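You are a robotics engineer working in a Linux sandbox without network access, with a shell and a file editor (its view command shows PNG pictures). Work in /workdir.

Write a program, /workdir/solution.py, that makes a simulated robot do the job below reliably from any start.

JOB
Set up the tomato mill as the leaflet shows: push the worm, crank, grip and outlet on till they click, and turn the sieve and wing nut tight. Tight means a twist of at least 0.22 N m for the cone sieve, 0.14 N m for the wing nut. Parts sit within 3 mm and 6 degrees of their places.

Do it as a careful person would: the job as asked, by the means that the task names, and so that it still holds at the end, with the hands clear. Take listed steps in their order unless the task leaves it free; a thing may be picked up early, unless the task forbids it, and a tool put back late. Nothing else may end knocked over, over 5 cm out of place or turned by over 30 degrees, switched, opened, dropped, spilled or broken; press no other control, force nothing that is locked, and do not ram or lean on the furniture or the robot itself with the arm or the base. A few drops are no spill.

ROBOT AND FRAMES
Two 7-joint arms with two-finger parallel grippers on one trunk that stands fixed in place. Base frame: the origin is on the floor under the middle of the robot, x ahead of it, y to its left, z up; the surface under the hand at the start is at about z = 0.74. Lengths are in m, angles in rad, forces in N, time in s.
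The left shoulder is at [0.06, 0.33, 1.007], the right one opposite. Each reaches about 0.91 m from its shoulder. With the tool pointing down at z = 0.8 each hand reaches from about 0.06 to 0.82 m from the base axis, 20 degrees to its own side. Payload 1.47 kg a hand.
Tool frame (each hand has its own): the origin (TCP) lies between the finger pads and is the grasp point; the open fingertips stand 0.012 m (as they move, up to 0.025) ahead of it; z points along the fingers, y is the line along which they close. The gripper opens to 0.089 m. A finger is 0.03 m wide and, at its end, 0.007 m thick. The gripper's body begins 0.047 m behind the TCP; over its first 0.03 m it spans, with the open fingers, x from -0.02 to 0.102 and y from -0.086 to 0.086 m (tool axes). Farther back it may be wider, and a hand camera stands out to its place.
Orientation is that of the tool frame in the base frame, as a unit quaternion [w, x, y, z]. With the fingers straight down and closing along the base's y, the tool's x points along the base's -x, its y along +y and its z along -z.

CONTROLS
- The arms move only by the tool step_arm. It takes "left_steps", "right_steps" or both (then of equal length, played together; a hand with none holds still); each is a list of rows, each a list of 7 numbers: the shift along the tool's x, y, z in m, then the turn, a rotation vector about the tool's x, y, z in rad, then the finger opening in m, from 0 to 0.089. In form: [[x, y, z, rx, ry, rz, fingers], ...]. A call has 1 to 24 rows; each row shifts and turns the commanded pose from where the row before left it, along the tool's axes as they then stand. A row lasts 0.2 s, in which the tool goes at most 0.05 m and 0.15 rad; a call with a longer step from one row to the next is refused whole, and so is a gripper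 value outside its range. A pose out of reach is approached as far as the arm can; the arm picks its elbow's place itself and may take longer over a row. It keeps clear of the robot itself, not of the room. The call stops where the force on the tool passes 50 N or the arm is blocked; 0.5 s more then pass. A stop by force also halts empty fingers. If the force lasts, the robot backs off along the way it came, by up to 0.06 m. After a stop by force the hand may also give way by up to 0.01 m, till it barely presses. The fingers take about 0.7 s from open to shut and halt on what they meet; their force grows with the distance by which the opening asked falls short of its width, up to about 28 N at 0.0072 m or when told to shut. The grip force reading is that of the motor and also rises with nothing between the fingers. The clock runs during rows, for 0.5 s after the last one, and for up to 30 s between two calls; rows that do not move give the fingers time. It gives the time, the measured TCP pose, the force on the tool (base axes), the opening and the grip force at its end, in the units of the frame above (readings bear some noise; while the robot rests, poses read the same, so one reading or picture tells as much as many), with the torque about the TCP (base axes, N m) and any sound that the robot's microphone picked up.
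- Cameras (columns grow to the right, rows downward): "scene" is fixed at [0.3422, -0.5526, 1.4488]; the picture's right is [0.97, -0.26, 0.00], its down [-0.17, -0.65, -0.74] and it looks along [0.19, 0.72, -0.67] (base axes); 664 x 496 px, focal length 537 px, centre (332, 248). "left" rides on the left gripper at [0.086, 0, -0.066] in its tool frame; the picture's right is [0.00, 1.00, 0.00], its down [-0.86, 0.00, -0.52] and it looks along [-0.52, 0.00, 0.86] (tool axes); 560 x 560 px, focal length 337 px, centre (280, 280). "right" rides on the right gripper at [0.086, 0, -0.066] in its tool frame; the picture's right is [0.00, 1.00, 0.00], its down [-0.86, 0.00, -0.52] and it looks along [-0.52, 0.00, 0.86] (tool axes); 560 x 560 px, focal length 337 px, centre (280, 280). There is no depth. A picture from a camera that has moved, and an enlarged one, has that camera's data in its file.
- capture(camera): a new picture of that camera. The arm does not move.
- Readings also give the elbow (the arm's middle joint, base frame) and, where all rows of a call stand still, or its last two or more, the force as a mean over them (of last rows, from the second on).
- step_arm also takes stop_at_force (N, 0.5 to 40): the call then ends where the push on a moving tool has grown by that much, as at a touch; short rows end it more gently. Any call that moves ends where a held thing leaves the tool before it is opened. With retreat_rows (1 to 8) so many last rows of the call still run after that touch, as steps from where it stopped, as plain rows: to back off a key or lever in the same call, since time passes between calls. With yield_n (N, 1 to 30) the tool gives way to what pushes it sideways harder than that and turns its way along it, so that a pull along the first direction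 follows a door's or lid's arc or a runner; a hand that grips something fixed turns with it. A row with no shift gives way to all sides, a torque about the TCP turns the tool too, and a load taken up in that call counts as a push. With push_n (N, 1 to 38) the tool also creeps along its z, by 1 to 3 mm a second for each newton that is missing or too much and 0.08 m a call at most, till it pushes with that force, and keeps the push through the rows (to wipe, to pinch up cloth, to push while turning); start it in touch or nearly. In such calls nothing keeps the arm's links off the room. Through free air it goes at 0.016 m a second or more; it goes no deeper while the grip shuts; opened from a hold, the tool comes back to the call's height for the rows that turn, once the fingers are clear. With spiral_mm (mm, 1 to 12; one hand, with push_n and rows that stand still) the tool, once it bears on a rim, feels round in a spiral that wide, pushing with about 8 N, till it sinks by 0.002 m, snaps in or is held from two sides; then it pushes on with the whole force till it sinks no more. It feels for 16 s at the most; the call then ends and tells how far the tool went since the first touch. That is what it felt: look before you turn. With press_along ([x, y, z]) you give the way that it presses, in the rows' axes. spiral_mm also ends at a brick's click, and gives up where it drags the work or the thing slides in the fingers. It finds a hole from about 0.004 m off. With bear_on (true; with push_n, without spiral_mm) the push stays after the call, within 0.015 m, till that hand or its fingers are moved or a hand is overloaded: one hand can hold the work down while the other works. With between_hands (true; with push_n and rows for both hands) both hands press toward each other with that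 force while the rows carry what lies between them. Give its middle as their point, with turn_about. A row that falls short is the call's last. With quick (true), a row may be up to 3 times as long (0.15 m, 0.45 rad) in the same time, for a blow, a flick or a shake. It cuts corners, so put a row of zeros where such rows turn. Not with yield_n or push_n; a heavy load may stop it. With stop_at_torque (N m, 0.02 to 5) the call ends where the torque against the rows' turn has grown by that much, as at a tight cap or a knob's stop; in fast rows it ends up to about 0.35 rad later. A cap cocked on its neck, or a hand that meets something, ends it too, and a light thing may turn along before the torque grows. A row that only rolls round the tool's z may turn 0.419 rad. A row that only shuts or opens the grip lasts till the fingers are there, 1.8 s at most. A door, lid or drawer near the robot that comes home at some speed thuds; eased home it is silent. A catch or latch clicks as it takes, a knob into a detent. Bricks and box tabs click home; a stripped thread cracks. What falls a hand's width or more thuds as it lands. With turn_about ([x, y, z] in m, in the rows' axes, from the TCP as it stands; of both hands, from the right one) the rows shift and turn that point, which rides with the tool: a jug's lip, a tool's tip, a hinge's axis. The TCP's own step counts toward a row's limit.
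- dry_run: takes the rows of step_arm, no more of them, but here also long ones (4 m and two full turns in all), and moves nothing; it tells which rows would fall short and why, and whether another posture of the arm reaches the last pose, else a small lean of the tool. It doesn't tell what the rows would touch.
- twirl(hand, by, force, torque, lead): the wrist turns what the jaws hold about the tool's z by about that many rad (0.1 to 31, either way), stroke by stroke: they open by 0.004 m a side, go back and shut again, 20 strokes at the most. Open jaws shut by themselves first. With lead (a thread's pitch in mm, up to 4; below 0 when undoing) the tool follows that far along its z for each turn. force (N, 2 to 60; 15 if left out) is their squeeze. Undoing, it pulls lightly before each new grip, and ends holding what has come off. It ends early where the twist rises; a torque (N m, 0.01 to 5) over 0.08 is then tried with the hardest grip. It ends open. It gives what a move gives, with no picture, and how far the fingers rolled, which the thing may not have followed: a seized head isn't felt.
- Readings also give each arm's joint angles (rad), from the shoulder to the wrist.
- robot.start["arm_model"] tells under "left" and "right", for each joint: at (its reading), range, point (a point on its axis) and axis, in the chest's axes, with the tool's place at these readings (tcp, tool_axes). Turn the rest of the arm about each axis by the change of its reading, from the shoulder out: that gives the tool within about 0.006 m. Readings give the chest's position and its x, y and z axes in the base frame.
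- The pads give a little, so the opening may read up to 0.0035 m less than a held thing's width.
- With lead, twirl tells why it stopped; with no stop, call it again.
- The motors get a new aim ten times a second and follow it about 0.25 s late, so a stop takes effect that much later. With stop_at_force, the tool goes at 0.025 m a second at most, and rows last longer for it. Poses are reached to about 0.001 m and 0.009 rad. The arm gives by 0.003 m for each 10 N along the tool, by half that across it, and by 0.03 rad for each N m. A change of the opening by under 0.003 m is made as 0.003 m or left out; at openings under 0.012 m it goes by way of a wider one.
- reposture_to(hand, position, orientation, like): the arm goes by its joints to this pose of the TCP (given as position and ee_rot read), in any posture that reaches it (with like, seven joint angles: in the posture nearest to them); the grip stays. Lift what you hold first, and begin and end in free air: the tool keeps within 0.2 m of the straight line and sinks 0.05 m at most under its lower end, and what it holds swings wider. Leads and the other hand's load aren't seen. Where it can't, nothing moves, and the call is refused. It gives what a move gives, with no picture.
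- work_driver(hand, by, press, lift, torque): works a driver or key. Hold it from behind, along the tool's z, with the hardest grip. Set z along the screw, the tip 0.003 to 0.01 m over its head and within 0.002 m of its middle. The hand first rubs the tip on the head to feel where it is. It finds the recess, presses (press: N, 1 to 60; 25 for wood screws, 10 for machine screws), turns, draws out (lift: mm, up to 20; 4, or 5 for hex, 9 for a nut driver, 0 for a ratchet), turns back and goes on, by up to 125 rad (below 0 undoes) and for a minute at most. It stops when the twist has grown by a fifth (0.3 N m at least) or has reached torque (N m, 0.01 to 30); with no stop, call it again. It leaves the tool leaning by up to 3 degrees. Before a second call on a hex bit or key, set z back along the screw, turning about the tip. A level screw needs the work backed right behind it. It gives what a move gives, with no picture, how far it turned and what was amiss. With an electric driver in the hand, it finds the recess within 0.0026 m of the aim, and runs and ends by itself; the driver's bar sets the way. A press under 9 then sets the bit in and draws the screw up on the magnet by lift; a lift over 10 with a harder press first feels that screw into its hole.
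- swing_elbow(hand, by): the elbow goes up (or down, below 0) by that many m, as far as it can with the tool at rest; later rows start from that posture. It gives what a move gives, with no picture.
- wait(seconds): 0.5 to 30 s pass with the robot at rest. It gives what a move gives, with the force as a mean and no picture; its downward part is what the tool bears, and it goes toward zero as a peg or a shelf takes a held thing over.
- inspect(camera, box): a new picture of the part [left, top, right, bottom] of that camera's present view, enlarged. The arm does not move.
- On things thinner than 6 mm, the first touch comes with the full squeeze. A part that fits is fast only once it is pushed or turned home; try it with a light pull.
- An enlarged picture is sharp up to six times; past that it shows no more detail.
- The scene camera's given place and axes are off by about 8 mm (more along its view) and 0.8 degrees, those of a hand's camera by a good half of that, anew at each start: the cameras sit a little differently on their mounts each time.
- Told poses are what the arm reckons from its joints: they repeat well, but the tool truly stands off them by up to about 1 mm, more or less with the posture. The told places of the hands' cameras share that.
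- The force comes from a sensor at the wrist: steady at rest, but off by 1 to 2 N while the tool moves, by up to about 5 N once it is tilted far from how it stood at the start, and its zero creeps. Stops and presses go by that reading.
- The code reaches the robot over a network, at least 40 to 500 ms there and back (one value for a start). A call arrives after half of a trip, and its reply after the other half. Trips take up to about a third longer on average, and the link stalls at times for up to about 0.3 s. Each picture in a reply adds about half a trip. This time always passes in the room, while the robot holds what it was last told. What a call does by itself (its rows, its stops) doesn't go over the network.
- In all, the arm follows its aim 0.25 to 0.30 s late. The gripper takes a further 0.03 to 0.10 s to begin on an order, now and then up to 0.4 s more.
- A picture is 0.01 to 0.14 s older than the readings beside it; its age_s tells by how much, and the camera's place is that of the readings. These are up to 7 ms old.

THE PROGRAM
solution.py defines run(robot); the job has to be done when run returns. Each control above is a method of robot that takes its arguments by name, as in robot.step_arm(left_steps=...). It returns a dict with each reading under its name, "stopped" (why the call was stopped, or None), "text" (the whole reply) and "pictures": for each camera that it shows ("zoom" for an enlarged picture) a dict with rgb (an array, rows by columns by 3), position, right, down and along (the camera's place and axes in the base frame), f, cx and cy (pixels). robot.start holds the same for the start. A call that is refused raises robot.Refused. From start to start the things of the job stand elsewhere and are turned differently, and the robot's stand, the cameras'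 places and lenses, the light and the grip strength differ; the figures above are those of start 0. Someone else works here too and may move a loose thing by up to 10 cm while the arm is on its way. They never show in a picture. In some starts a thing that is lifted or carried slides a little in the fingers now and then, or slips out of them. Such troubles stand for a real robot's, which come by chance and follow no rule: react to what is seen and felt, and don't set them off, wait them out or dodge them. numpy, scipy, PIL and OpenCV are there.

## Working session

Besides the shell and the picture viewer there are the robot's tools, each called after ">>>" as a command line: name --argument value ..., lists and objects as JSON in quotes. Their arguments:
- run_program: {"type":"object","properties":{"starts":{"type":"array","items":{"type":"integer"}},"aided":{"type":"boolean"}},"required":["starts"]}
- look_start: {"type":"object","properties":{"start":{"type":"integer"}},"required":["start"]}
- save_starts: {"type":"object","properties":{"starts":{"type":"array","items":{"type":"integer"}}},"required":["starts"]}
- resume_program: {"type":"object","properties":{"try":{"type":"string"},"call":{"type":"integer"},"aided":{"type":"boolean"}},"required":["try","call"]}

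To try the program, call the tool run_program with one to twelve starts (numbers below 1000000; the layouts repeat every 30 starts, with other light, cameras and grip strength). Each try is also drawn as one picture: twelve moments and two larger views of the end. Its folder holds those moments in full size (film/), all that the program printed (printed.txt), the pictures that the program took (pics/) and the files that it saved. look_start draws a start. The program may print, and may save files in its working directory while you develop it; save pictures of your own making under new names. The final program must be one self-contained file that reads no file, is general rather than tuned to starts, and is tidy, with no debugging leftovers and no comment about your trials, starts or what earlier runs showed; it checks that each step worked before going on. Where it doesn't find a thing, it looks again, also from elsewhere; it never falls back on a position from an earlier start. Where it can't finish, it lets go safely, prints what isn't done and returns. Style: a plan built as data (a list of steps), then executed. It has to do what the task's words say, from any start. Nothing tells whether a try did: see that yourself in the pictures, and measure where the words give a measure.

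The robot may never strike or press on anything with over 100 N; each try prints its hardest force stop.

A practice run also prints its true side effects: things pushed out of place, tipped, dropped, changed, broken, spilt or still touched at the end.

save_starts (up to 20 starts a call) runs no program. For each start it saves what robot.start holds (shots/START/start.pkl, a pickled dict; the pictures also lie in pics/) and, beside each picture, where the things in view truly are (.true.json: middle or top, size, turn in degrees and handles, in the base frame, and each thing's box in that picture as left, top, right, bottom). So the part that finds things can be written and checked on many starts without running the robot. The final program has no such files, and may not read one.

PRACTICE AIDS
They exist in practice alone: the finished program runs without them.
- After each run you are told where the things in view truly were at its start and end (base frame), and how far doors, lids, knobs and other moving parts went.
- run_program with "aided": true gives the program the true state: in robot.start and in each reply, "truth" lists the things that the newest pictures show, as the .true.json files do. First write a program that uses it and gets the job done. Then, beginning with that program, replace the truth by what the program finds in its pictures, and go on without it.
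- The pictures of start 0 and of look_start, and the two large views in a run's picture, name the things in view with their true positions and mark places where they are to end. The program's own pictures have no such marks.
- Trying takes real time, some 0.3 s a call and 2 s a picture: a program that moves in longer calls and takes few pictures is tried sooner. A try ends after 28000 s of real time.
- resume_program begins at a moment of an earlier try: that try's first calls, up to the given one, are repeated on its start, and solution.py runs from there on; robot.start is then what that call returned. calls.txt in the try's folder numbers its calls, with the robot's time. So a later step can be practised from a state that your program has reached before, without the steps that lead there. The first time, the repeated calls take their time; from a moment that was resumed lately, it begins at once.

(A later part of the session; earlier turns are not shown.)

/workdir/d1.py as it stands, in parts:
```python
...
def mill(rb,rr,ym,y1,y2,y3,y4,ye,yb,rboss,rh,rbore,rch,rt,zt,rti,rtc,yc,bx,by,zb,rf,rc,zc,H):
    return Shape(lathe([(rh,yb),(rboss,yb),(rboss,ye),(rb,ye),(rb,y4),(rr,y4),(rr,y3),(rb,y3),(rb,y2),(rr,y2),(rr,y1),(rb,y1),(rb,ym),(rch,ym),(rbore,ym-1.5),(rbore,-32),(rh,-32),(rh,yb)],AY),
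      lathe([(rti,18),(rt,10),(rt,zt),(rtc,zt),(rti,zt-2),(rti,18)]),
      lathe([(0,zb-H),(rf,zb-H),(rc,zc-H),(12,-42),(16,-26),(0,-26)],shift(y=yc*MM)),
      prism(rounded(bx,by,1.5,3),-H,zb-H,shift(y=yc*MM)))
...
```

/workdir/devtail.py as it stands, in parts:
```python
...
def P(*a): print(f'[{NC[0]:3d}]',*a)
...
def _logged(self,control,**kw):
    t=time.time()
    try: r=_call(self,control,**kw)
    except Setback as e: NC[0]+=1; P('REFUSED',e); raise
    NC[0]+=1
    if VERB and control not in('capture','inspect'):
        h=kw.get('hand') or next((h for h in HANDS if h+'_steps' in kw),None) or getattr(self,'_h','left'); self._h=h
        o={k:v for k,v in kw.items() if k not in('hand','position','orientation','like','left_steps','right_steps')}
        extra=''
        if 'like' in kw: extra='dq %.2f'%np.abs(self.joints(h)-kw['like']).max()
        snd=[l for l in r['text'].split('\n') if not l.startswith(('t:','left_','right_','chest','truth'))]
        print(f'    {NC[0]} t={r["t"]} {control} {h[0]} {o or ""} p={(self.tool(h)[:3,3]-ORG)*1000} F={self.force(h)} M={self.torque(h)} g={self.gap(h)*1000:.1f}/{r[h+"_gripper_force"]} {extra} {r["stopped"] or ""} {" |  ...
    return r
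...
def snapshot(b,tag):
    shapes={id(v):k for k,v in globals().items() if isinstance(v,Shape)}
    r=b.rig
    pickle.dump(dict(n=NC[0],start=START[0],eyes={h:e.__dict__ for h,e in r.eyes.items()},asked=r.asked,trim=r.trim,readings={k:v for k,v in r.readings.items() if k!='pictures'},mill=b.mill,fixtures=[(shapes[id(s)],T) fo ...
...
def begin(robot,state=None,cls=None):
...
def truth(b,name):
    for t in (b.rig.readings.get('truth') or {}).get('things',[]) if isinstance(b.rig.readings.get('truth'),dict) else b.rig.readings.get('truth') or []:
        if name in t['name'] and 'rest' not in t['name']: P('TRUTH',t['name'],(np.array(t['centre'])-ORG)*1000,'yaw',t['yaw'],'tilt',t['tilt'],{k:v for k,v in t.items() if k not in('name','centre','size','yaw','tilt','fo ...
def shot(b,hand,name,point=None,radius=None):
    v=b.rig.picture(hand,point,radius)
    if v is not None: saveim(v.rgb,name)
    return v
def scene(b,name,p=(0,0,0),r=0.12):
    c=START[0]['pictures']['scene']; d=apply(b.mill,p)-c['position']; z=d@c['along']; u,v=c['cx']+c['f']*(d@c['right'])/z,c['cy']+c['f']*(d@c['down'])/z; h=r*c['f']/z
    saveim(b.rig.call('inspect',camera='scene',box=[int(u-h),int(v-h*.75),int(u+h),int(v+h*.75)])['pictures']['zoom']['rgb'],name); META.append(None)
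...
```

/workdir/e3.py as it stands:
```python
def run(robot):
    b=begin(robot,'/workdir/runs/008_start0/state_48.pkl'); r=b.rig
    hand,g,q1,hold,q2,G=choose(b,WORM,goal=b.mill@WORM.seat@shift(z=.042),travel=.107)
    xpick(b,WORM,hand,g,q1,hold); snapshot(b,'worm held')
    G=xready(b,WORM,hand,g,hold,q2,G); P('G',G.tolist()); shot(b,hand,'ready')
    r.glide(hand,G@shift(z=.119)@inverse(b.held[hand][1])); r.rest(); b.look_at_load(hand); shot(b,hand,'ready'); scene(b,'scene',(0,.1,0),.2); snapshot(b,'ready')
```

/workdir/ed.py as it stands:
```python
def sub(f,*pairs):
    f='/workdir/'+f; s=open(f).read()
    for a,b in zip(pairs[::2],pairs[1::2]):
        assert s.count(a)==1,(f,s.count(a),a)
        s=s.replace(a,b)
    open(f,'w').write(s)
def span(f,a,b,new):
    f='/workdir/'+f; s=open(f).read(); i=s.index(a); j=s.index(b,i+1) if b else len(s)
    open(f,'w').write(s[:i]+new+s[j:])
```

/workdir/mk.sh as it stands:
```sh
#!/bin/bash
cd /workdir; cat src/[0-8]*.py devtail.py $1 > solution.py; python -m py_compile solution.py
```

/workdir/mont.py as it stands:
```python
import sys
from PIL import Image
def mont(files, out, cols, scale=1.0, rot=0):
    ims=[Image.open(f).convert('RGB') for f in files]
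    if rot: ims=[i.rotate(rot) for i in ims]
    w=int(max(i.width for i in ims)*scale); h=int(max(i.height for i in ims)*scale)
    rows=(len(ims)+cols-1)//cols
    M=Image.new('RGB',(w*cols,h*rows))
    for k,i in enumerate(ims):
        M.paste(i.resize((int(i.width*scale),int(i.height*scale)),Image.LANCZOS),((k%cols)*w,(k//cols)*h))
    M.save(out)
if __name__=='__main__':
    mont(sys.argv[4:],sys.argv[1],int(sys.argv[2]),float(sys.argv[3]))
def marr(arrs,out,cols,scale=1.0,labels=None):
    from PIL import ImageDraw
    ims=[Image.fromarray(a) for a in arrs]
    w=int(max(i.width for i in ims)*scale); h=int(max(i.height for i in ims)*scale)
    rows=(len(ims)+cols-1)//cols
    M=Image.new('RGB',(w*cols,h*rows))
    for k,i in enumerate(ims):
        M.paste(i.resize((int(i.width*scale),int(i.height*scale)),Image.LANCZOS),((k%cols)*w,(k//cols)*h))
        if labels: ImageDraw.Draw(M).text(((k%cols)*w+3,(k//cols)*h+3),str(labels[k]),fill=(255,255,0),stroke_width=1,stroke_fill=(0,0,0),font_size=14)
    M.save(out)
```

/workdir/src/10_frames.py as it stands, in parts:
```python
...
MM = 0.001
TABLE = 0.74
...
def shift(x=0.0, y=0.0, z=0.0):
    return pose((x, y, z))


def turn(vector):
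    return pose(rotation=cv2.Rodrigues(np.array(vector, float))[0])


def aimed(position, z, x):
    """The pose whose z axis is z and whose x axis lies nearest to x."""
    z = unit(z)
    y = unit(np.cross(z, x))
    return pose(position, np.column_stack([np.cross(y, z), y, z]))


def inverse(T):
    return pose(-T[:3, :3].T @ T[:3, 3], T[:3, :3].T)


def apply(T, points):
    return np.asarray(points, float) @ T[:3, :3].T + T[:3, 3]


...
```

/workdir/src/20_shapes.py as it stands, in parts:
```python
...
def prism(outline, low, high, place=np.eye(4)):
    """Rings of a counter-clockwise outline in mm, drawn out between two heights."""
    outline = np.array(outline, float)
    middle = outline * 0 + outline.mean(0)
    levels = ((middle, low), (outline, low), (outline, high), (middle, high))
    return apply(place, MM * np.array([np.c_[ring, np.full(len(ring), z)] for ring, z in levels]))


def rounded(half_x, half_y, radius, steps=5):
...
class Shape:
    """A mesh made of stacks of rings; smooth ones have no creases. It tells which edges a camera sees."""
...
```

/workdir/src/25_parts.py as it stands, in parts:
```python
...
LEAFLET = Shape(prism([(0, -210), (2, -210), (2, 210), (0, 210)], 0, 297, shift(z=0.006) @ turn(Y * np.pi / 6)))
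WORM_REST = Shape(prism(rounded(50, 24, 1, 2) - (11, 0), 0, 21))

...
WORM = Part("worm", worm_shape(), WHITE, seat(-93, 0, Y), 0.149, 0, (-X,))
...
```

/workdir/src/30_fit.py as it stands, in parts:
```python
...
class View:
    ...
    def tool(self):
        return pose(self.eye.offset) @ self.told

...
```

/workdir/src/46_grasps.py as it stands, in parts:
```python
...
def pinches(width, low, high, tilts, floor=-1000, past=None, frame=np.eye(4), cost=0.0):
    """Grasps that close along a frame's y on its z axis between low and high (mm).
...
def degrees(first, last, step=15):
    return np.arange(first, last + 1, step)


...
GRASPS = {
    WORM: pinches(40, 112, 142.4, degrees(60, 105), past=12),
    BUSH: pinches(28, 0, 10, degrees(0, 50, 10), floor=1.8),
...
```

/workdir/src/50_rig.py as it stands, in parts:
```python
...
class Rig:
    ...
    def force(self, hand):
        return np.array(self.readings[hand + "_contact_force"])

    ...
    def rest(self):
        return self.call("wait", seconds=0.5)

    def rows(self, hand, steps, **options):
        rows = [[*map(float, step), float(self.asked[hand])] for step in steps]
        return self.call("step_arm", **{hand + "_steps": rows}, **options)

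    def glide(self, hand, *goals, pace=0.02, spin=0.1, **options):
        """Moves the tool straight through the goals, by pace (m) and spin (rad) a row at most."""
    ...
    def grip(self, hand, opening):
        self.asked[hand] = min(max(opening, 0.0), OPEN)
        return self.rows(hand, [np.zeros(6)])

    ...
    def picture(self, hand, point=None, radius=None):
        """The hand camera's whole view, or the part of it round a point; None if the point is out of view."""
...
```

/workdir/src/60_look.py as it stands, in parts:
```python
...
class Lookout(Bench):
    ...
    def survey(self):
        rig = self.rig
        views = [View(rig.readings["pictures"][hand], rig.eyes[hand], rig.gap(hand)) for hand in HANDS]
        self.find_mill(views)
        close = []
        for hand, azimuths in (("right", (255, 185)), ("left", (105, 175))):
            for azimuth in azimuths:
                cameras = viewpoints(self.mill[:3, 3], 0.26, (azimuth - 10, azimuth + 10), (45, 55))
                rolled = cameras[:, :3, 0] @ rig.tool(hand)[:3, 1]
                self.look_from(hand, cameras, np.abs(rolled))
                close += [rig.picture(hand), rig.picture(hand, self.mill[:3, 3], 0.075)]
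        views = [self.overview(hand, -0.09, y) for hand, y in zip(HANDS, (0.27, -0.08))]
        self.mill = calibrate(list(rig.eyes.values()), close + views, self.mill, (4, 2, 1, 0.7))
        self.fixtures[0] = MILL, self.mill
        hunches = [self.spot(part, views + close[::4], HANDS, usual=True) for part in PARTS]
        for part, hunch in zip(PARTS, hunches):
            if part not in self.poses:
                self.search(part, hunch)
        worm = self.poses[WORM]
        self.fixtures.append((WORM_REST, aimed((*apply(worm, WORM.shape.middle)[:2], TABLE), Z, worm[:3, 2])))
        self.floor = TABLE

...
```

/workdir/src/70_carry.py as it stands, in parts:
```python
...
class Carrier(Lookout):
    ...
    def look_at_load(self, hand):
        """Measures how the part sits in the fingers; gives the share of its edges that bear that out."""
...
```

View /workdir/v/m1.png

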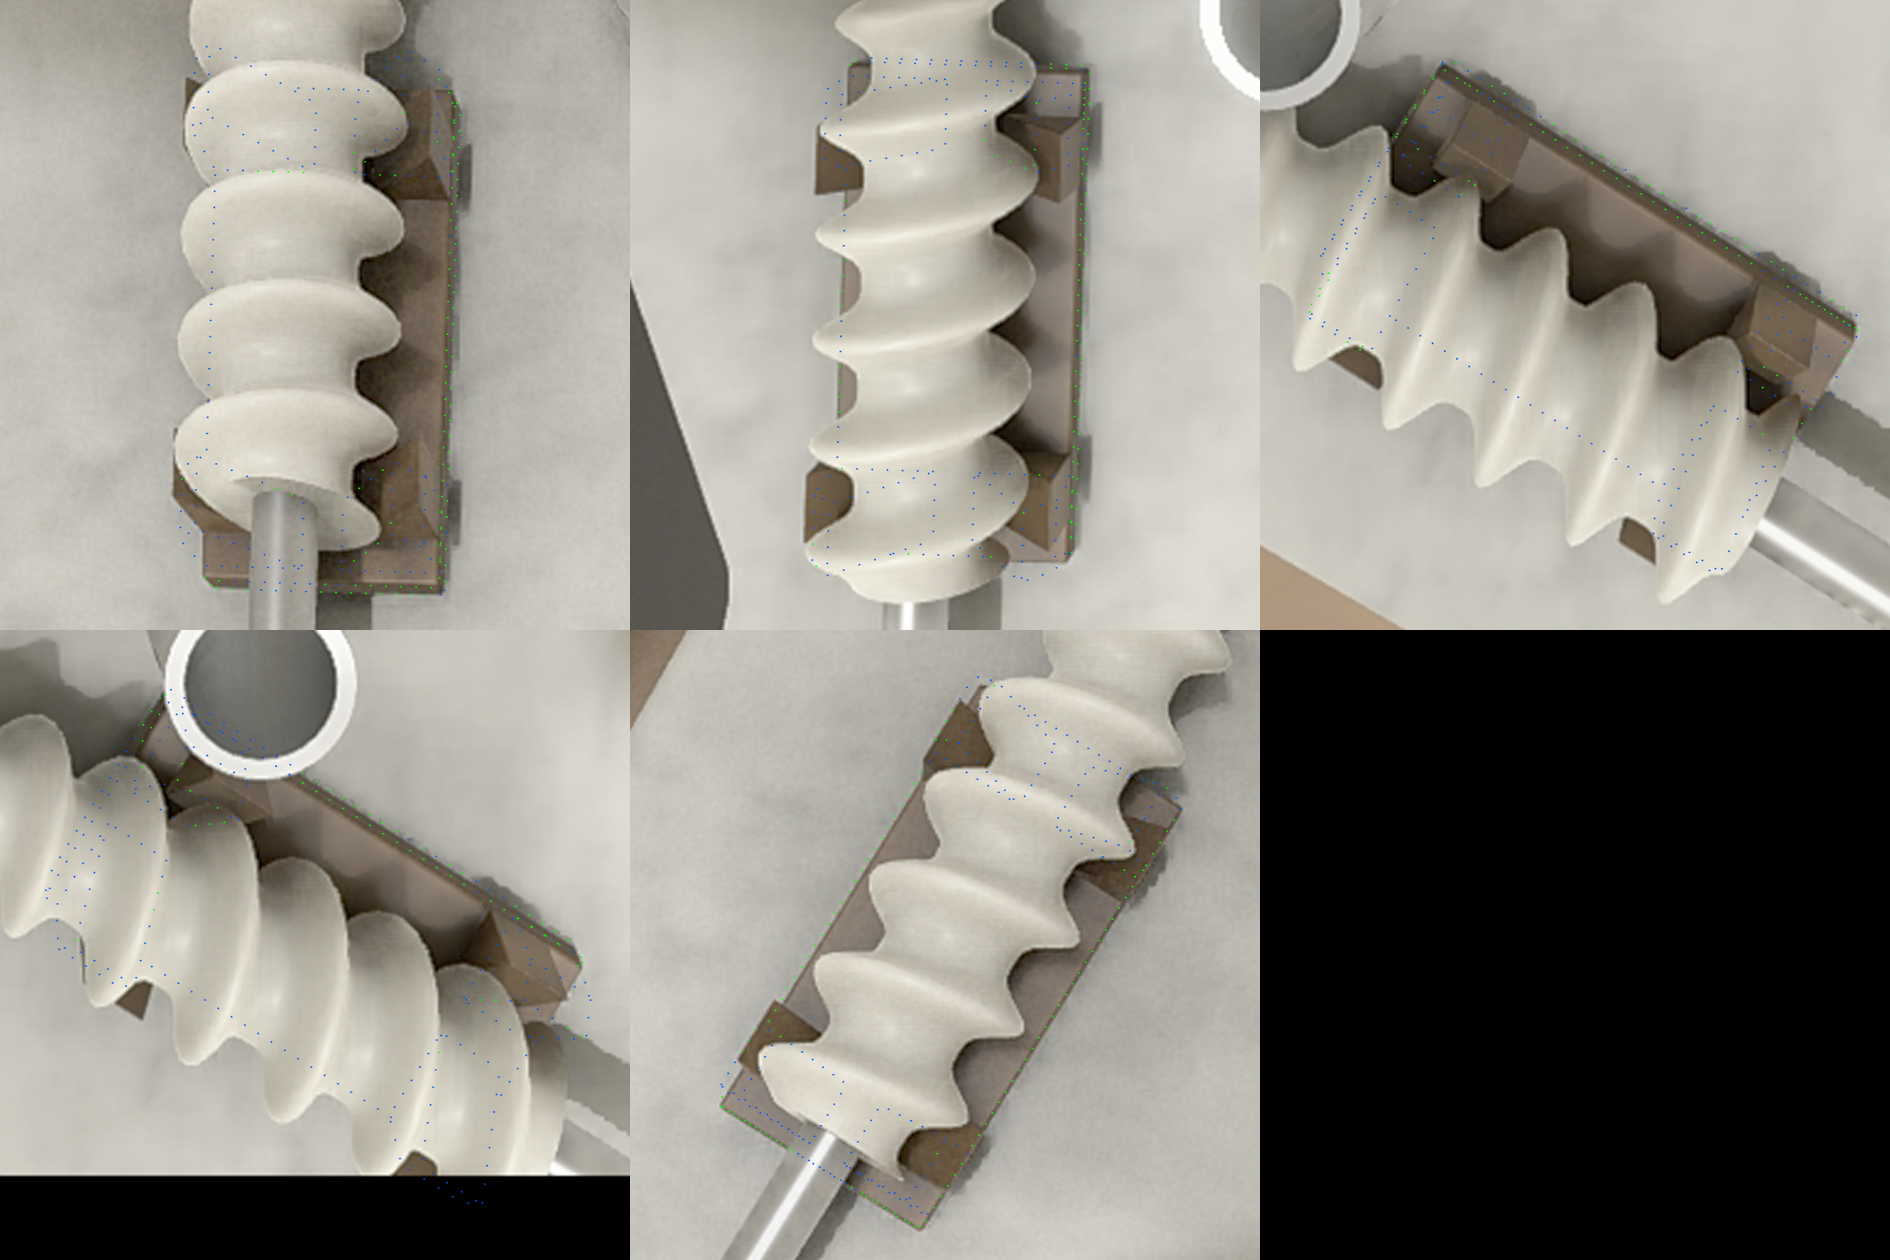

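```bash
cd /workdir && python - <<'E'
from ed import *
sub('src/25_parts.py','WORM_REST = Shape(prism(rounded(50, 24, 1, 2) - (11, 0), 0, 21))','''WORM_REST = Shape(prism(rounded(50, 24, 1, 2), 0, 4),
                  *[prism([(8, 4), (24, 4), (24, 16), (20, 21.5)], low, low + 14, aimed((0, 0, 0), side * X, side * Y))
                    for side in (1, -1) for low in (-41, 27)])''')
sub('src/60_look.py','(*apply(worm, WORM.shape.middle)[:2], TABLE)','(*apply(worm, 0.1055 * Z)[:2], TABLE)')
sub('src/46_grasps.py','pinches(40, 112, 142.4, degrees(60, 105), past=12)','pinches(40, 97, 127, [90], past=12)')
sub('e3.py',"r=b.rig\n","r=b.rig; b.fixtures[2]=WORM_REST,b.fixtures[2][1]@shift(-.011)\n","shot(b,hand,'ready'); scene(b,'scene',(0,.1,0),.2); snapshot(b,'ready')","""snapshot(b,'ready')
    for z in (.06,.04,.03,.02,.01,0): 
        if r.glide(hand,G@shift(z=z)@inverse(b.held[hand][1]),stop_at_force=5)['stopped']: break
        r.rest()
    b.look_at_load(hand); snapshot(b,'in')
    r.grip(hand,.05); r.rest(); b.look_at_load(hand)""","shift(z=.042),travel=.107","shift(z=.056),travel=.093","shift(z=.119)","shift(z=.105)","; shot(b,hand,'ready')\n","\n")
E
./mk.sh "x0.py e3.py"
```

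```text
(no output)
```

>>> resume_program --try "008_start0" --call 48 --aided true

```text
start 0: the program ran to its end; ended at 185 s after 36 calls; force stops 0; side effects: none; picture: runs/011_start0/film.png
truly, at the start (base frame, m): brass bush middle [0.642, -0.152, 0.745], turned -152.0 degrees; red hopper middle [0.436, 0.39, 0.778], turned 28.0 degrees; beech pusher middle [0.498, -0.118, 0.796], turned 177.0 degrees; sauce dish middle [0.657, 0.298, 0.758], turned 63.0 degrees; skin cup middle [0.721, 0.121, 0.763], turned 150.0 degrees; white worm middle [0.431, 0.171, 0.766], turned 88.0 degrees; cone sieve middle [0.515, 0.238, 0.794], turned 110.0 degrees; skin outlet middle [0.631, 0.141, 0.759], turned -26.0 degrees; mill crank middle [0.501, -0.019, 0.752], turned -9.0 degrees; wing nut middle [0.377, -0.178, 0.753], turned 72.0 degrees; crank grip middle [0.706, -0.129, 0.768], turned -20.0 degrees; oak stave middle [0.545, -0.249, 0.801], turned -180.0 degrees; worm rest middle [0.43, 0.16, 0.751], turned -92.0 degrees
truly, at the end (base frame, m): brass bush middle [0.642, -0.152, 0.745], turned -152.0 degrees; beech pusher middle [0.498, -0.118, 0.796], turned 177.0 degrees; sauce dish middle [0.657, 0.298, 0.758], turned 63.0 degrees; skin cup middle [0.721, 0.121, 0.763], turned 150.0 degrees; white worm middle [0.65, 0.098, 0.868], turned 173.0 degrees; cone sieve middle [0.515, 0.238, 0.794], turned 110.0 degrees; skin outlet middle [0.631, 0.141, 0.759], turned -26.0 degrees; mill crank middle [0.501, -0.019, 0.752], turned -9.0 degrees; wing nut middle [0.377, -0.178, 0.753], turned 72.0 degrees; crank grip middle [0.706, -0.129, 0.768], turned -20.0 degrees; tomato mill leaflet middle [0.889, 0.179, 0.873], turned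 -88.0 degrees; worm rest middle [0.43, 0.16, 0.751], turned -92.0 degrees; oak stave middle [0.545, -0.249, 0.801], turned -180.0 degrees; oak stave middle [0.585, -0.249, 0.801], turned -180.0 degrees; oak stave middle [0.545, -0.301, 0.801], turned -180.0 degrees; oak stave middle [0.625, -0.249, 0.801], turned -180.0 degrees
```

```bash
cd /workdir && ./lg "" 250; tail -20 $(ls -d runs/* | tail -1)/printed.txt; python mont.py v/m1.png 4 0.8 $(ls -d runs/* | tail -1)/*.jpg
```

```text
/workdir/runs/011_start0
[ 48] best 0.41330343 left 0 cpu 0.918325582
    49 t=142.9 reposture_to l  p=[-218.49  147.47  -32.84] F=[ 0.3 -0.8  0.4] M=[0.1  0.03 0.  ] g=88.9/0.0 dq 0.05  
    50 t=144.1 wait l  p=[-218.29  147.87  -33.24] F=[0.  0.  0.4] M=[ 0.01 -0.01  0.01] g=88.9/0.0   
[ 51] close_look left worm 0.58 [431.2  170.83 766.81] moved [2.85 0.91]
    52 t=147.2 step_arm l  p=[-218.54  147.51  -33.02] F=[-0.1 -0.2  0.4] M=[ 0.03 -0.02  0.  ] g=56.1/0.0   
    53 t=148.0 step_arm l  p=[-216.93  147.71  -30.62] F=[ 0.  -0.3  0.4] M=[ 0.04 -0.02  0.  ] g=56.1/0.0   
    54 t=151.2 step_arm l {'stop_at_force': 6} p=[-219.15  147.56  -91.92] F=[-0.3  0.   0.4] M=[ 0.01 -0.05  0.  ] g=56.1/0.0   
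    56 t=152.5 step_arm l  p=[-219.27  148.22  -92.06] F=[-0.6 -0.1  0.7] M=[ 0.03 -0.01 -0.01] g=40.0/27.6   
    57 t=153.7 wait l  p=[-219.17  148.22  -92.06] F=[-0.7  0.1  0.4] M=[-0.01 -0.02  0.  ] g=40.0/27.3   
    58 t=155.3 step_arm l  p=[-219.01  149.    -52.36] F=[-0.4 -0.4 -1. ] M=[ 0.04 -0.06  0.  ] g=40.0/28.1   
    59 t=156.5 wait l  p=[-219.21  148.9   -52.46] F=[-0.5 -0.3 -1. ] M=[ 0.02 -0.09  0.  ] g=40.0/27.7   
[ 60] load worm 0.5622097111081583 change in tool [ 0.01  0.05 -0.42  0.04 -0.35 -0.03] middle [-219.51  152.83  -63.92]
[ 60] TRUTH white worm [-219.31  152.65  -64.02] yaw 30.0 tilt 90 {}
[ 60] SNAPSHOT worm held real 17s cpu 6s
    61 t=158.6 reposture_to l  p=[-208.58   56.28   41.32] F=[-0.6  0.  -1.1] M=[-0.02 -0.09 -0.01] g=40.0/27.9 dq 0.03  
    62 t=160.0 reposture_to l  p=[  7.47 238.79  49.69] F=[ 0.  -0.5 -1. ] M=[0.03 0.02 0.02] g=40.0/28.1 dq 0.02  
    63 t=161.8 reposture_to l  p=[ -2.74 180.5   12.61] F=[-0.5 -0.1 -0.9] M=[-0.01 -0.06 -0.01] g=40.0/27.6 dq 0.01  
    64 t=162.9 wait l  p=[ -2.74 180.5   11.91] F=[-0.5 -0.1 -0.9] M=[-0.01 -0.05  0.  ] g=40.0/27.9   
[ 65] load worm 0.5279675267211444 change in tool [0.13 0.04 0.01 0.18 0.18 0.23] middle [  0.42 185.75   1.42]
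[ 65] TRUTH white worm [ -0.31 185.65   0.98] yaw 180.0 tilt 90 {}
[ 65] G [[0.2588193719297923, -0.9659252804727075, 0.0009408812832258559, 0.6502787219336146], [-0.00024584462661056004, 0.0009081981108113414, 0.9999995573682076, -0.018646554241427693], [-0.9659257074300732, -0.25881948867871757, -2.408275283498005
    66 t=165.0 step_arm l  p=[ -3.22 179.23  10.64] F=[-0.3 -0.1 -1.1] M=[ 0.   -0.03  0.  ] g=40.0/28.3   
    67 t=166.2 wait l  p=[ -3.12 179.43  10.64] F=[-0.3 -0.1 -1.1] M=[-0.01 -0.04  0.  ] g=40.0/27.8   
[ 68] load worm 0.5502578255465828 change in tool [ 0.03  0.01 -0.02  0.23 -0.09 -0.08] middle [ -0.21 183.76  -0.78]
[ 68] TRUTH white worm [ -0.31 183.65  -1.02] yaw 180.0 tilt 90 {}
[ 68] SNAPSHOT ready real 27s cpu 7s
    69 t=169.0 step_arm l {'stop_at_force': 5} p=[ -2.2  134.23  11.  ] F=[ 0.   0.5 -0.7] M=[-0.06 -0.03  0.  ] g=40.0/27.7   
    70 t=170.2 wait l  p=[ -2.5  134.33  11.1 ] F=[-0.3 -0.2 -1. ] M=[ 0.01 -0.04  0.01] g=40.0/28.0   
    71 t=171.6 step_arm l {'stop_at_force': 5} p=[ -2.9  114.53  10.78] F=[-0.5 -0.3 -1.1] M=[ 0.03 -0.06  0.01] g=40.0/27.6   
    72 t=172.8 wait l  p=[ -3.   114.43  10.98] F=[-0.4 -0.4 -1.1] M=[ 0.03 -0.04  0.01] g=40.0/28.1   
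    73 t=173.9 step_arm l {'stop_at_force': 5} p=[ -3.3  105.03  10.38] F=[-0.5  0.2 -0.8] M=[-0.04 -0.05 -0.02] g=40.0/27.5   
    74 t=175.0 wait l  p=[ -3.2  105.13  10.88] F=[-0.5  0.2 -0.9] M=[-0.04 -0.05 -0.01] g=40.0/28.1   
    75 t=176.1 step_arm l {'stop_at_force': 5} p=[-3.2  94.63 10.97] F=[-0.6 -0.1 -0.6] M=[-0.02 -0.07 -0.01] g=40.0/27.8   
    76 t=177.3 wait l  p=[-3.2  94.73 11.17] F=[-0.7 -0.1 -0.6] M=[-0.02 -0.07  0.  ] g=40.0/28.1   
    77 t=178.4 step_arm l {'stop_at_force': 5} p=[-2.6  84.63 11.16] F=[-0.9  0.  -0.6] M=[-0.06 -0.03 -0.04] g=40.0/27.7   
    78 t=179.5 wait l  p=[-2.7  84.83 10.86] F=[-0.4  0.  -0.7] M=[-0.04 -0.02 -0.01] g=40.0/27.9   
    79 t=180.6 step_arm l {'stop_at_force': 5} p=[-2.7  74.63 10.85] F=[-0.3 -0.1 -0.9] M=[-0.02 -0.02  0.  ] g=40.0/28.2   
    80 t=181.8 wait l  p=[-2.8  74.73 10.95] F=[-0.2  0.  -0.7] M=[-0.03 -0.01 -0.01] g=40.0/28.4   
[ 81] load worm 0.4985257775545412 change in tool [-0.03  0.22 -0.47 -0.42 -0.67 -0.33] middle [ 0.37 79.29  0.38]
[ 81] TRUTH white worm [-0.31 79.65 -0.02] yaw 179.0 tilt 90 {}
[ 81] SNAPSHOT in real 42s cpu 7s
    82 t=183.3 step_arm l  p=[-2.74 74.87 11.02] F=[-0.4  0.   0.7] M=[ 0.   -0.03 -0.01] g=49.9/0.0   
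    83 t=184.4 wait l  p=[-2.84 74.97 10.82] F=[-0.4  0.   0.7] M=[ 0.   -0.03  0.  ] g=49.9/0.1   
[ 84] load worm 0.42824768779658 change in tool [ 0.7  -0.5   0.81  0.68 -1.73 -0.34] middle [-0.01 79.66 -0.82]
[ 84] TRUTH white worm [-0.31 79.65 -2.02] yaw 173.0 tilt 92 {}
```

```bash
cd /workdir && cat >> x0.py <<'E'
def creep(b,hand,d,step,n,fmax,**o):
    r=b.rig; F0=r.force(hand)
    for k in range(n):
        rep=r.rows(hand,[np.r_[r.tool(hand)[:3,:3].T@d*step,0,0,0],np.zeros(6),np.zeros(6)],**o)
        if np.linalg.norm(r.force(hand)-F0)>fmax or rep['stopped']: break
def tr(b,hand,name):
    b.rig.picture(hand); truth(b,name)
E
cat > e3.py <<'E'
def run(robot):
    b=begin(robot,'/workdir/runs/011_start0/state_81.pkl'); r=b.rig; hand='left'
    r.grip(hand,.056); T=r.tool(hand)
    r.glide(hand,shift(y=.145)@T); r.grip(hand,0); r.rest(); shot(b,hand,'behind')
    r.glide(hand,shift(y=.06)@T,stop_at_force=3,pace=.003); r.rest(); tr(b,hand,'worm')
    creep(b,hand,-Y,.0007,25,30); tr(b,hand,'worm'); shot(b,hand,'end')
    r.glide(hand,shift(y=.03)@r.tool(hand)); r.rest(); tr(b,hand,'worm'); b.held.clear(); b.poses[WORM]=b.mill@WORM.seat; b.mounted.append(WORM); snapshot(b,'worm in')
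E
./mk.sh "x0.py e3.py"
```

```text
(no output)
```

>>> resume_program --try "011_start0" --call 81 --aided true

```text
start 0: the program ran to its end; ended at 229 s after 38 calls; force stops 0; side effects: none; picture: runs/012_start0/film.png
truly, at the start (base frame, m): brass bush middle [0.642, -0.152, 0.745], turned -152.0 degrees; red hopper middle [0.436, 0.39, 0.778], turned 28.0 degrees; beech pusher middle [0.498, -0.118, 0.796], turned 177.0 degrees; sauce dish middle [0.657, 0.298, 0.758], turned 63.0 degrees; skin cup middle [0.721, 0.121, 0.763], turned 150.0 degrees; white worm middle [0.431, 0.171, 0.766], turned 88.0 degrees; cone sieve middle [0.515, 0.238, 0.794], turned 110.0 degrees; skin outlet middle [0.631, 0.141, 0.759], turned -26.0 degrees; mill crank middle [0.501, -0.019, 0.752], turned -9.0 degrees; wing nut middle [0.377, -0.178, 0.753], turned 72.0 degrees; crank grip middle [0.706, -0.129, 0.768], turned -20.0 degrees; oak stave middle [0.545, -0.249, 0.801], turned -180.0 degrees; worm rest middle [0.43, 0.16, 0.751], turned -92.0 degrees
truly, at the end (base frame, m): brass bush middle [0.642, -0.152, 0.745], turned -152.0 degrees; beech pusher middle [0.498, -0.118, 0.796], turned 177.0 degrees; sauce dish middle [0.657, 0.298, 0.758], turned 63.0 degrees; skin cup middle [0.721, 0.121, 0.763], turned 150.0 degrees; white worm middle [0.65, 0.086, 0.869], turned 177.0 degrees; cone sieve middle [0.515, 0.238, 0.794], turned 110.0 degrees; skin outlet middle [0.631, 0.141, 0.759], turned -26.0 degrees; mill crank middle [0.501, -0.019, 0.752], turned -9.0 degrees; wing nut middle [0.377, -0.178, 0.753], turned 72.0 degrees; crank grip middle [0.706, -0.129, 0.768], turned -20.0 degrees; tomato mill leaflet middle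 [0.889, 0.179, 0.873], turned -88.0 degrees; worm rest middle [0.43, 0.16, 0.751], turned -92.0 degrees; oak stave middle [0.545, -0.249, 0.801], turned -180.0 degrees; oak stave middle [0.585, -0.249, 0.801], turned -180.0 degrees; oak stave middle [0.545, -0.301, 0.801], turned -180.0 degrees; oak stave middle [0.625, -0.249, 0.801], turned -180.0 degrees
```

```bash
cd /workdir && ./lg "" 300; tail -20 $(ls -d runs/* | tail -1)/printed.txt; tail -3 runs/011_start0/calls.txt
```

```text
/workdir/runs/012_start0
    82 t=184.8 step_arm l  p=[-3.14 74.97 11.42] F=[-0.4 -0.1  0.6] M=[ 0.   -0.04  0.  ] g=56.1/0.1   
    83 t=187.1 step_arm l  p=[ -3.48 220.07  12.08] F=[-0.4 -0.4  0.4] M=[ 0.06 -0.06  0.02] g=56.1/0.0   
    84 t=188.5 step_arm l  p=[ -3.68 220.07  11.28] F=[-0.2 -0.4  0.5] M=[ 0.06 -0.02  0.01] g=0.0/22.4   
    85 t=189.7 wait l  p=[ -3.58 220.07  11.38] F=[-0.2 -0.4  0.5] M=[ 0.06 -0.02  0.01] g=0.0/22.6   
    87 t=191.9 step_arm l {'stop_at_force': 3} p=[ -3.18 207.68  11.78] F=[-0.5 -0.2  0.6] M=[ 0.03 -0.05  0.01] g=0.0/22.8  stopped in row 7 (left hand): the force on the tool changed by as much as was asked; the commanded pose now lies on the row's line, as far along as the tool got  | stopped in 
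    88 t=193.1 wait l  p=[ -3.18 207.68  11.78] F=[-0.5 -0.2  0.6] M=[ 0.03 -0.05  0.01] g=0.0/22.6   
[ 89] TRUTH white worm [-0.31 72.65 -2.02] yaw 175.0 tilt 92 {}
    90 t=194.6 step_arm l  p=[ -3.25 207.76  12.12] F=[-0.5 -0.3  0.5] M=[ 0.04 -0.06  0.01] g=0.0/22.1   
    91 t=195.9 step_arm l  p=[ -3.85 206.76  12.12] F=[-0.5 -0.5  0.5] M=[ 0.07 -0.07  0.02] g=0.0/22.6   
    92 t=197.2 step_arm l  p=[ -4.05 205.66  12.12] F=[-0.4 -0.5  0.6] M=[ 0.07 -0.04  0.02] g=0.0/22.4   
    93 t=198.5 step_arm l  p=[ -3.95 205.76  12.12] F=[-0.4 -0.6  0.5] M=[ 0.08 -0.05  0.02] g=0.0/22.7   
    94 t=199.8 step_arm l  p=[ -4.15 204.76  12.12] F=[-0.3 -0.3  0.5] M=[ 0.05 -0.03  0.  ] g=0.0/23.5   
    95 t=201.1 step_arm l  p=[ -3.45 203.86  12.12] F=[-0.3  0.8  0.7] M=[ 0.04 -0.04  0.01] g=0.0/22.4   
    96 t=202.3 step_arm l  p=[ -3.85 203.16  12.22] F=[-0.1  1.   0.7] M=[ 0.04 -0.05  0.  ] g=0.0/22.2   
    97 t=203.6 step_arm l  p=[ -3.85 202.36  12.52] F=[-0.3  1.2  0.8] M=[ 0.02 -0.06  0.  ] g=0.0/22.2   
    98 t=204.9 step_arm l  p=[ -3.85 202.36  12.52] F=[-0.3  0.9  0.9] M=[ 0.04 -0.05  0.01] g=0.0/21.5   
    99 t=206.2 step_arm l  p=[ -3.55 201.16  12.62] F=[-0.9  1.3  1. ] M=[ 0.01 -0.07  0.  ] g=0.0/22.2   
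    100 t=207.5 step_arm l  p=[ -3.65 200.96  12.12] F=[-0.1  2.4  1.6] M=[ 0.   -0.07  0.  ] g=0.0/21.9   
    101 t=208.7 step_arm l  p=[ -3.75 199.96  12.12] F=[-0.8  0.3  0.6] M=[ 0.02 -0.08  0.  ] g=0.0/22.2   
    102 t=210.0 step_arm l  p=[ -3.85 199.86  12.22] F=[-0.3  2.3  0.9] M=[ 0.02 -0.07  0.01] g=0.0/21.8   
    103 t=211.3 step_arm l  p=[ -3.35 199.66  12.52] F=[-1.1  3.6  1.3] M=[ 0.04 -0.05  0.  ] g=0.0/22.1   
    104 t=212.6 step_arm l  p=[ -3.35 199.66  12.62] F=[-1.   3.6  1.4] M=[ 0.04 -0.05  0.01] g=0.0/22.4   
    105 t=213.9 step_arm l  p=[ -3.55 199.56  12.62] F=[-0.5  4.3  2.1] M=[ 0.06 -0.06  0.02] g=0.0/22.2   
    106 t=215.2 step_arm l  p=[ -3.35 199.36  12.62] F=[-1.5  4.8  2.5] M=[ 0.05 -0.04  0.  ] g=0.0/21.7   
    107 t=216.4 step_arm l  p=[ -3.05 199.26  12.82] F=[-1.6  5.8  2.5] M=[ 0.05 -0.05  0.  ] g=0.0/22.0   
    108 t=217.7 step_arm l  p=[ -3.35 199.16  12.92] F=[-1.3  7.   2.6] M=[ 0.03 -0.03  0.  ] g=0.0/21.7   
    109 t=219.0 step_arm l  p=[ -3.35 199.06  13.02] F=[-1.3  6.9  2.7] M=[ 0.03 -0.05 -0.01] g=0.0/22.2   
    110 t=220.3 step_arm l  p=[ -3.25 198.96  13.12] F=[-1.3  7.8  2.8] M=[ 0.05 -0.03  0.  ] g=0.0/21.6   
    111 t=221.6 step_arm l  p=[ -3.45 198.96  13.12] F=[-1.2  8.9  2.7] M=[ 0.05 -0.05  0.  ] g=0.0/22.0   
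    112 t=222.8 step_arm l  p=[ -3.45 198.86  13.22] F=[-1.1  8.8  3. ] M=[ 0.05 -0.02  0.  ] g=0.0/22.6   
    113 t=224.1 step_arm l  p=[ -2.95 198.66  13.62] F=[-1.7 10.1  4. ] M=[ 0.05 -0.06 -0.01] g=0.0/22.2   
    114 t=225.4 step_arm l  p=[ -2.75 198.66  14.02] F=[-1.8  9.9  4. ] M=[ 0.06 -0.08  0.  ] g=0.0/22.1   
[115] TRUTH white worm [-0.31 67.65 -1.02] yaw 176.0 tilt 91 {}
    117 t=227.2 step_arm l  p=[ -3.74 221.16  11.59] F=[-0.2 -0.2  0.7] M=[ 0.03 -0.01  0.  ] g=0.0/22.9   
    118 t=228.3 wait l  p=[ -3.74 220.76  11.59] F=[-0.3 -0.3  0.9] M=[ 0.06 -0.01  0.01] g=0.0/22.8   
[119] TRUTH white worm [-0.31 67.65 -1.02] yaw 177.0 tilt 91 {}
[119] SNAPSHOT worm in real 87s cpu 3s
82 183.3 s step_arm
83 184.4 s wait
84 184.6 s inspect
```

```bash
cd /workdir && python - <<'E'
from ed import *
sub('devtail.py','''{extra} {r["stopped"] or ""} {" | ".join(snd)[:400]}')''','''{extra} {"STOP" if r["stopped"] else ""} {" | ".join(snd)[:700]}')''')
sub('lg','''-e "s/{'seconds': 0.5}//"''','''-e "s/{'seconds': 0.5}//" -e "s/the force on the tool changed by as much as was asked/dF/" -e "s/; the commanded pose now lies on the row.s line, as far along as the tool got//" -e "s/  */ /g" -e "s/step_arm //" -e "s/'//g"''')
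E
cat > e3.py <<'E'
def run(robot):
    b=begin(robot,'/workdir/runs/011_start0/state_81.pkl'); r=b.rig; hand='left'
    W=r.tool(hand)@b.held[hand][1]; G=b.mill@WORM.seat; G=aimed(G[:3,3],G[:3,2],W[:3,0])
    for back,z in ((.024,.032),(.035,.006)):
        W=r.tool(hand)@b.held[hand][1]
        r.grip(hand,.05); r.glide(hand,shift(y=back)@r.tool(hand)); r.grip(hand,0); r.rest(); b.held[hand]=WORM,inverse(r.tool(hand))@W; b.look_at_load(hand)
        z0=(inverse(G)@W)[2,3]; r.glide(hand,G@shift(z=z0)@inverse(b.held[hand][1])); r.rest(); b.look_at_load(hand)
        r.glide(hand,G@shift(z=z)@inverse(b.held[hand][1]),stop_at_force=6,pace=.003); r.rest(); b.look_at_load(hand)
    snapshot(b,'almost')
    r.rows(hand,[np.zeros(6)]*15,push_n=25,press_along=(r.tool(hand)[:3,:3].T@-Y).tolist()); P(r.readings['text'].split('truth')[0]); r.rest(); b.look_at_load(hand)
    creep(b,hand,Y,.002,5,4); b.look_at_load(hand)
    r.grip(hand,.05); r.glide(hand,r.tool(hand)@shift(z=-.06)); r.rest(); tr(b,hand,'worm'); b.held.clear(); b.poses[WORM]=G; b.mounted.append(WORM); snapshot(b,'worm in')
E
./mk.sh "x0.py e3.py"
```

```text
(no output)
```

>>> resume_program --try "011_start0" --call 81 --aided true

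```text
start 0: the program ran to its end; ended at 222 s after 33 calls; force stops 0; side effects: none; picture: runs/013_start0/film.png
truly, at the start (base frame, m): brass bush middle [0.642, -0.152, 0.745], turned -152.0 degrees; red hopper middle [0.436, 0.39, 0.778], turned 28.0 degrees; beech pusher middle [0.498, -0.118, 0.796], turned 177.0 degrees; sauce dish middle [0.657, 0.298, 0.758], turned 63.0 degrees; skin cup middle [0.721, 0.121, 0.763], turned 150.0 degrees; white worm middle [0.431, 0.171, 0.766], turned 88.0 degrees; cone sieve middle [0.515, 0.238, 0.794], turned 110.0 degrees; skin outlet middle [0.631, 0.141, 0.759], turned -26.0 degrees; mill crank middle [0.501, -0.019, 0.752], turned -9.0 degrees; wing nut middle [0.377, -0.178, 0.753], turned 72.0 degrees; crank grip middle [0.706, -0.129, 0.768], turned -20.0 degrees; oak stave middle [0.545, -0.249, 0.801], turned -180.0 degrees; worm rest middle [0.43, 0.16, 0.751], turned -92.0 degrees
truly, at the end (base frame, m): brass bush middle [0.642, -0.152, 0.745], turned -152.0 degrees; beech pusher middle [0.498, -0.118, 0.796], turned 177.0 degrees; sauce dish middle [0.657, 0.298, 0.758], turned 63.0 degrees; skin cup middle [0.721, 0.121, 0.763], turned 150.0 degrees; white worm middle [0.65, 0.044, 0.87], turned -180.0 degrees; cone sieve middle [0.515, 0.238, 0.794], turned 110.0 degrees; skin outlet middle [0.631, 0.141, 0.759], turned -26.0 degrees; mill crank middle [0.501, -0.019, 0.752], turned -9.0 degrees; wing nut middle [0.377, -0.178, 0.753], turned 72.0 degrees; crank grip middle [0.706, -0.129, 0.768], turned -20.0 degrees; oak stave middle [0.545, -0.249, 0.801], turned -180.0 degrees; worm rest middle [0.43, 0.16, 0.751], turned -92.0 degrees; oak stave middle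 [0.585, -0.249, 0.801], turned -180.0 degrees; tomato mill leaflet middle [0.889, 0.179, 0.873], turned -88.0 degrees; oak stave middle [0.545, -0.301, 0.801], turned -180.0 degrees; oak stave middle [0.625, -0.249, 0.801], turned -180.0 degrees
```

```bash
cd /workdir && ./lg "" 500; tail -20 $(ls -d runs/* | tail -1)/printed.txt
```

```text
/workdir/runs/013_start0
 82 t=185.0 l p=[-3.24 74.97 11.32] F=[-0.4 0. 0.5] M=[ 0. -0.04 0. ] g=49.9/0.0 
 83 t=186.1 l p=[-2.93 99.07 11.44] F=[-0.5 -0.3 0.6] M=[ 0.05 -0.05 0.01] g=49.9/0.0 
 84 t=187.3 l p=[-3.03 99.27 11.04] F=[-0.6 -0.3 0.9] M=[ 0.06 -0.05 0.01] g=40.0/27.8 
 85 t=188.5 wait l p=[-3.03 99.27 11.04] F=[-0.6 -0.3 1. ] M=[ 0.07 -0.05 0.02] g=40.0/27.9 
[ 86] load worm 0.5124020134691841 change in tool [ 0.64 -0.06 2.06 0.3 -1.17 0.39] middle [ 0.59 79.51 -1.12]
[ 86] TRUTH white worm [-0.31 79.65 -2.02] yaw 173.0 tilt 92 {}
 87 t=189.7 l p=[-3.32 98.49 12.99] F=[-0.4 -0.4 -0.6] M=[ 0.04 -0.03 0. ] g=40.0/27.9 
 88 t=190.9 wait l p=[-3.32 98.29 13.19] F=[-0.4 -0.3 -0.9] M=[ 0.06 -0.04 0. ] g=40.0/27.5 
[ 89] load worm 0.5218003189734871 change in tool [ 0.08 -0.06 0. -0.21 -0.21 -0.14] middle [ 0.58 79.38 0.3 ]
[ 89] TRUTH white worm [-0.31 79.65 -0.02] yaw -179.0 tilt 90 {}
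 90 t=193.4 l {stop_at_force: 6} p=[-3.93 85.99 12.97] F=[-0.9 -0.8 0.4] M=[-0.12 -0.03 -0.05] g=40.0/27.3 STOP | stopped in row 7 (left hand): dF
 91 t=194.6 wait l p=[-3.93 86.49 12.87] F=[-0.7 -0.1 0.1] M=[ 0.02 -0.05 0. ] g=40.0/28.1 
[ 92] load worm 0.4866401541944908 change in tool [ 0.1 -0.02 -0.05 0.31 0.19 0.11] middle [ 0.15 68. -0.08]
[ 92] TRUTH white worm [-0.31 67.65 -1.02] yaw -180.0 tilt 90 {}
 93 t=196.0 l p=[-3.62 86.68 13.01] F=[-0.4 -0.3 0.4] M=[ 0.03 -0.04 0. ] g=49.9/0.0 
 94 t=197.1 l p=[ -4.16 121.98 13.49] F=[-0.5 -0.6 0.6] M=[ 0.07 -0.06 0.02] g=49.9/0.0 
 95 t=199.1 l p=[ -4.26 122.18 13.09] F=[-0.6 -0.4 0.2] M=[ 0.05 -0.08 0.01] g=38.5/27.9 
 96 t=200.3 wait l p=[ -4.26 122.18 13.09] F=[-0.5 -0.3 0.3] M=[ 0.05 -0.08 0.01] g=38.5/27.5 
[ 97] load worm 0.5101709445694721 change in tool [ 1.47 -0.53 2.78 0.54 -2.11 -0.29] middle [-0.01 68.74 -1.16]
[ 97] TRUTH white worm [-0.31 68.65 -1.02] yaw 175.0 tilt 92 {}
 98 t=201.6 l p=[ -3.36 121.12 15.88] F=[-0.3 0. -1.1] M=[ 0.07 -0.03 0. ] g=38.5/27.6 
 99 t=202.7 wait l p=[ -3.66 120.22 15.98] F=[-0.5 -0.2 -1.1] M=[ 0.08 -0.05 -0.01] g=38.5/27.5 
[100] load worm 0.5504446492612305 change in tool [-0.13 -0.08 0.09 -0.12 -0.04 0.11] middle [ 0.51 67.69 0.17]
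[100] TRUTH white worm [ 0.69 67.65 -0.02] yaw -179.0 tilt 90 {}
 101 t=206.4 l {stop_at_force: 6} p=[-4.75 82.72 16.69] F=[-0.5 -0.4 -0.9] M=[ 0.11 -0.06 0.01] g=38.5/27.8 
 102 t=207.6 wait l p=[-4.85 83.02 16.49] F=[-0.6 -0.4 -0.9] M=[ 0.1 -0.05 0. ] g=38.5/27.5 
[103] load worm 0.39683161338532225 change in tool [ 0.11 0.23 -0.32 -0.04 0.32 -0.25] middle [ 0.37 30.61 1.19]
[103] TRUTH white worm [-0.31 30.65 -0.02] yaw -179.0 tilt 90 {}
[103] SNAPSHOT almost real 36s cpu 3s
 104 t=211.7 l {push_n: 25, press_along: [-0.9966585358066301, 0.008071123755284236, -0.08128106005639994]} p=[-4.3 77.68 16.82] F=[-11.7 24.1 5.4] M=[ 0.52 0.15 -0.33] g=38.5/27.2 | heard: snap
[104] t: 211.7
left_position: [0.6456, 0.0962, 0.8872]
left_ee_rot: [0.057, 0.694, 0.705, 0.135]
left_contact_force: [-11.7, 24.1, 5.4]
left_mean force: [-10.61, 20.59, 4.61]
left_wrist_torque: [0.52, 0.15, -0.33]
left_finger_gap: 0.0385
left_gripper_force: 27.2
left_joint angles: [0.543, 0.485, -0.122, 1.693, -0.23, 0.782, 2.175]
left_elbow: [0.2199, 0.2411, 1.2421]
right_position: [0.4682, -0.1621, 1.0574]
right_ee_rot: [-0.231, 0.485, 0.833, 0.136]
right_contact_force: [-0.1, -0.4, 0.1]
right_mean force: [-0.15, -0.36, 0.09]
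right_wrist_torque: [0.06, 0.01, -0.02]
right_finger_gap: 0.0889
right_gripper_force: 0.0
right_joint angles: [-0.175, -0.009, 0.295, 1.841, 0.501, 1.541, -2.042]
right_elbow: [0.11, -0.3231, 1.3001]

chest position: [-0.0004, 0.0005, 1.007]
chest axes: [[1.0, 0.0, 0.0004], [0.0, 1.0, -0.0006], [-0.0004, 0.0006, 1.0]]
heard: snap
 105 t=212.8 wait l p=[-4.3 77.68 16.82] F=[-11.7 24.1 5.4] M=[ 0.51 0.15 -0.33] g=38.5/27.6 
[106] load worm 0.40639403212289027 change in tool [ 0.67 -0.18 0.57 0.24 -3.23 0.51] middle [-0.44 25.33 1.64]
[106] TRUTH white worm [-0.31 25.65 -0.02] yaw -180.0 tilt 90 {}
 107 t=214.6 l p=[-4.58 77.46 16.74] F=[-11.7 23. 5.3] M=[ 0.5 0.16 -0.3 ] g=38.5/27.6 
 108 t=215.8 l p=[-4.58 77.56 16.74] F=[-11.8 20.9 5.1] M=[ 0.47 0.16 -0.24] g=38.5/27.7 
 109 t=217.1 l p=[-4.58 77.56 16.64] F=[-9.1 17.9 3.9] M=[ 0.42 0.19 -0.18] g=38.5/27.1 
[110] load worm 0.39957709516889267 change in tool [-0.62 0.13 0.37 0.09 0.74 -0. ] middle [-0.17 24.93 0.71]
[110] TRUTH white worm [-0.31 25.65 -0.02] yaw -180.0 tilt 90 {}
 111 t=219.4 l p=[-4.54 77.52 16.77] F=[-0.5 -0.4 0.4] M=[ 0.06 -0.06 0.01] g=49.9/0.1 
 112 t=220.7 l p=[-21.38 57.31 73.04] F=[-0.3 -0.4 0.1] M=[ 0.06 -0.05 0.02] g=49.9/0.1 
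 113 t=221.9 wait l p=[-21.17 57.5 74.74] F=[-0.2 -0.5 0.6] M=[ 0.06 -0.01 0.01] g=49.9/0.0 
[114] TRUTH white worm [-0.31 25.65 -0.02] yaw -180.0 tilt 90 {}
[114] SNAPSHOT worm in real 51s cpu 4s
```

```bash
cd /workdir && cat >> x0.py <<'E'
def mv(b,hand,d,n=1,still=0,**o):
    r=b.rig; P('mv',np.array(d)); return r.rows(hand,[np.r_[r.tool(hand)[:3,:3].T@np.array(d)*MM/n,0,0,0]]*n+[np.zeros(6)]*still,**o)
def still(b,hand,n,along=None,**o):
    r=b.rig
    if along is not None: o['press_along']=np.round(r.tool(hand)[:3,:3].T@along,4).tolist()
    return r.rows(hand,[np.zeros(6)]*n,**o)
E
cat > e3.py <<'E'
def run(robot):
    b=begin(robot,'/workdir/runs/013_start0/state_103.pkl'); r=b.rig; h='left'
    for f in (6,9,12,15,18,21,24):
        rep=still(b,h,6,-Y,push_n=f,yield_n=2)
        if 'heard' in rep['text']: P([k for k in rep]); break
    still(b,h,5,yield_n=1); still(b,h,10,yield_n=1); r.rest()
    for d in ((0,-2,0),(0,-2,0),(0,4,0),(0,2,0),(0,-2,0),(0,0,2),(0,0,2),(0,0,-4),(2,0,0),(2,0,0),(-4,0,0)): mv(b,h,d)
    mv(b,h,(0,-10,0),10,stop_at_force=15); r.rest(); mv(b,h,(0,1,0)); r.rest(); mv(b,h,(0,10,0),20,stop_at_force=4); r.rest(); b.look_at_load(h)
    still(b,h,10,yield_n=1)
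    A=b.mill
    for k in range(3): r.glide(h,A@turn(Y*.05)@inverse(A)@r.tool(h),spin=.02)
    b.look_at_load(h)
E
./mk.sh "x0.py e3.py"
```

```text
(no output)
```

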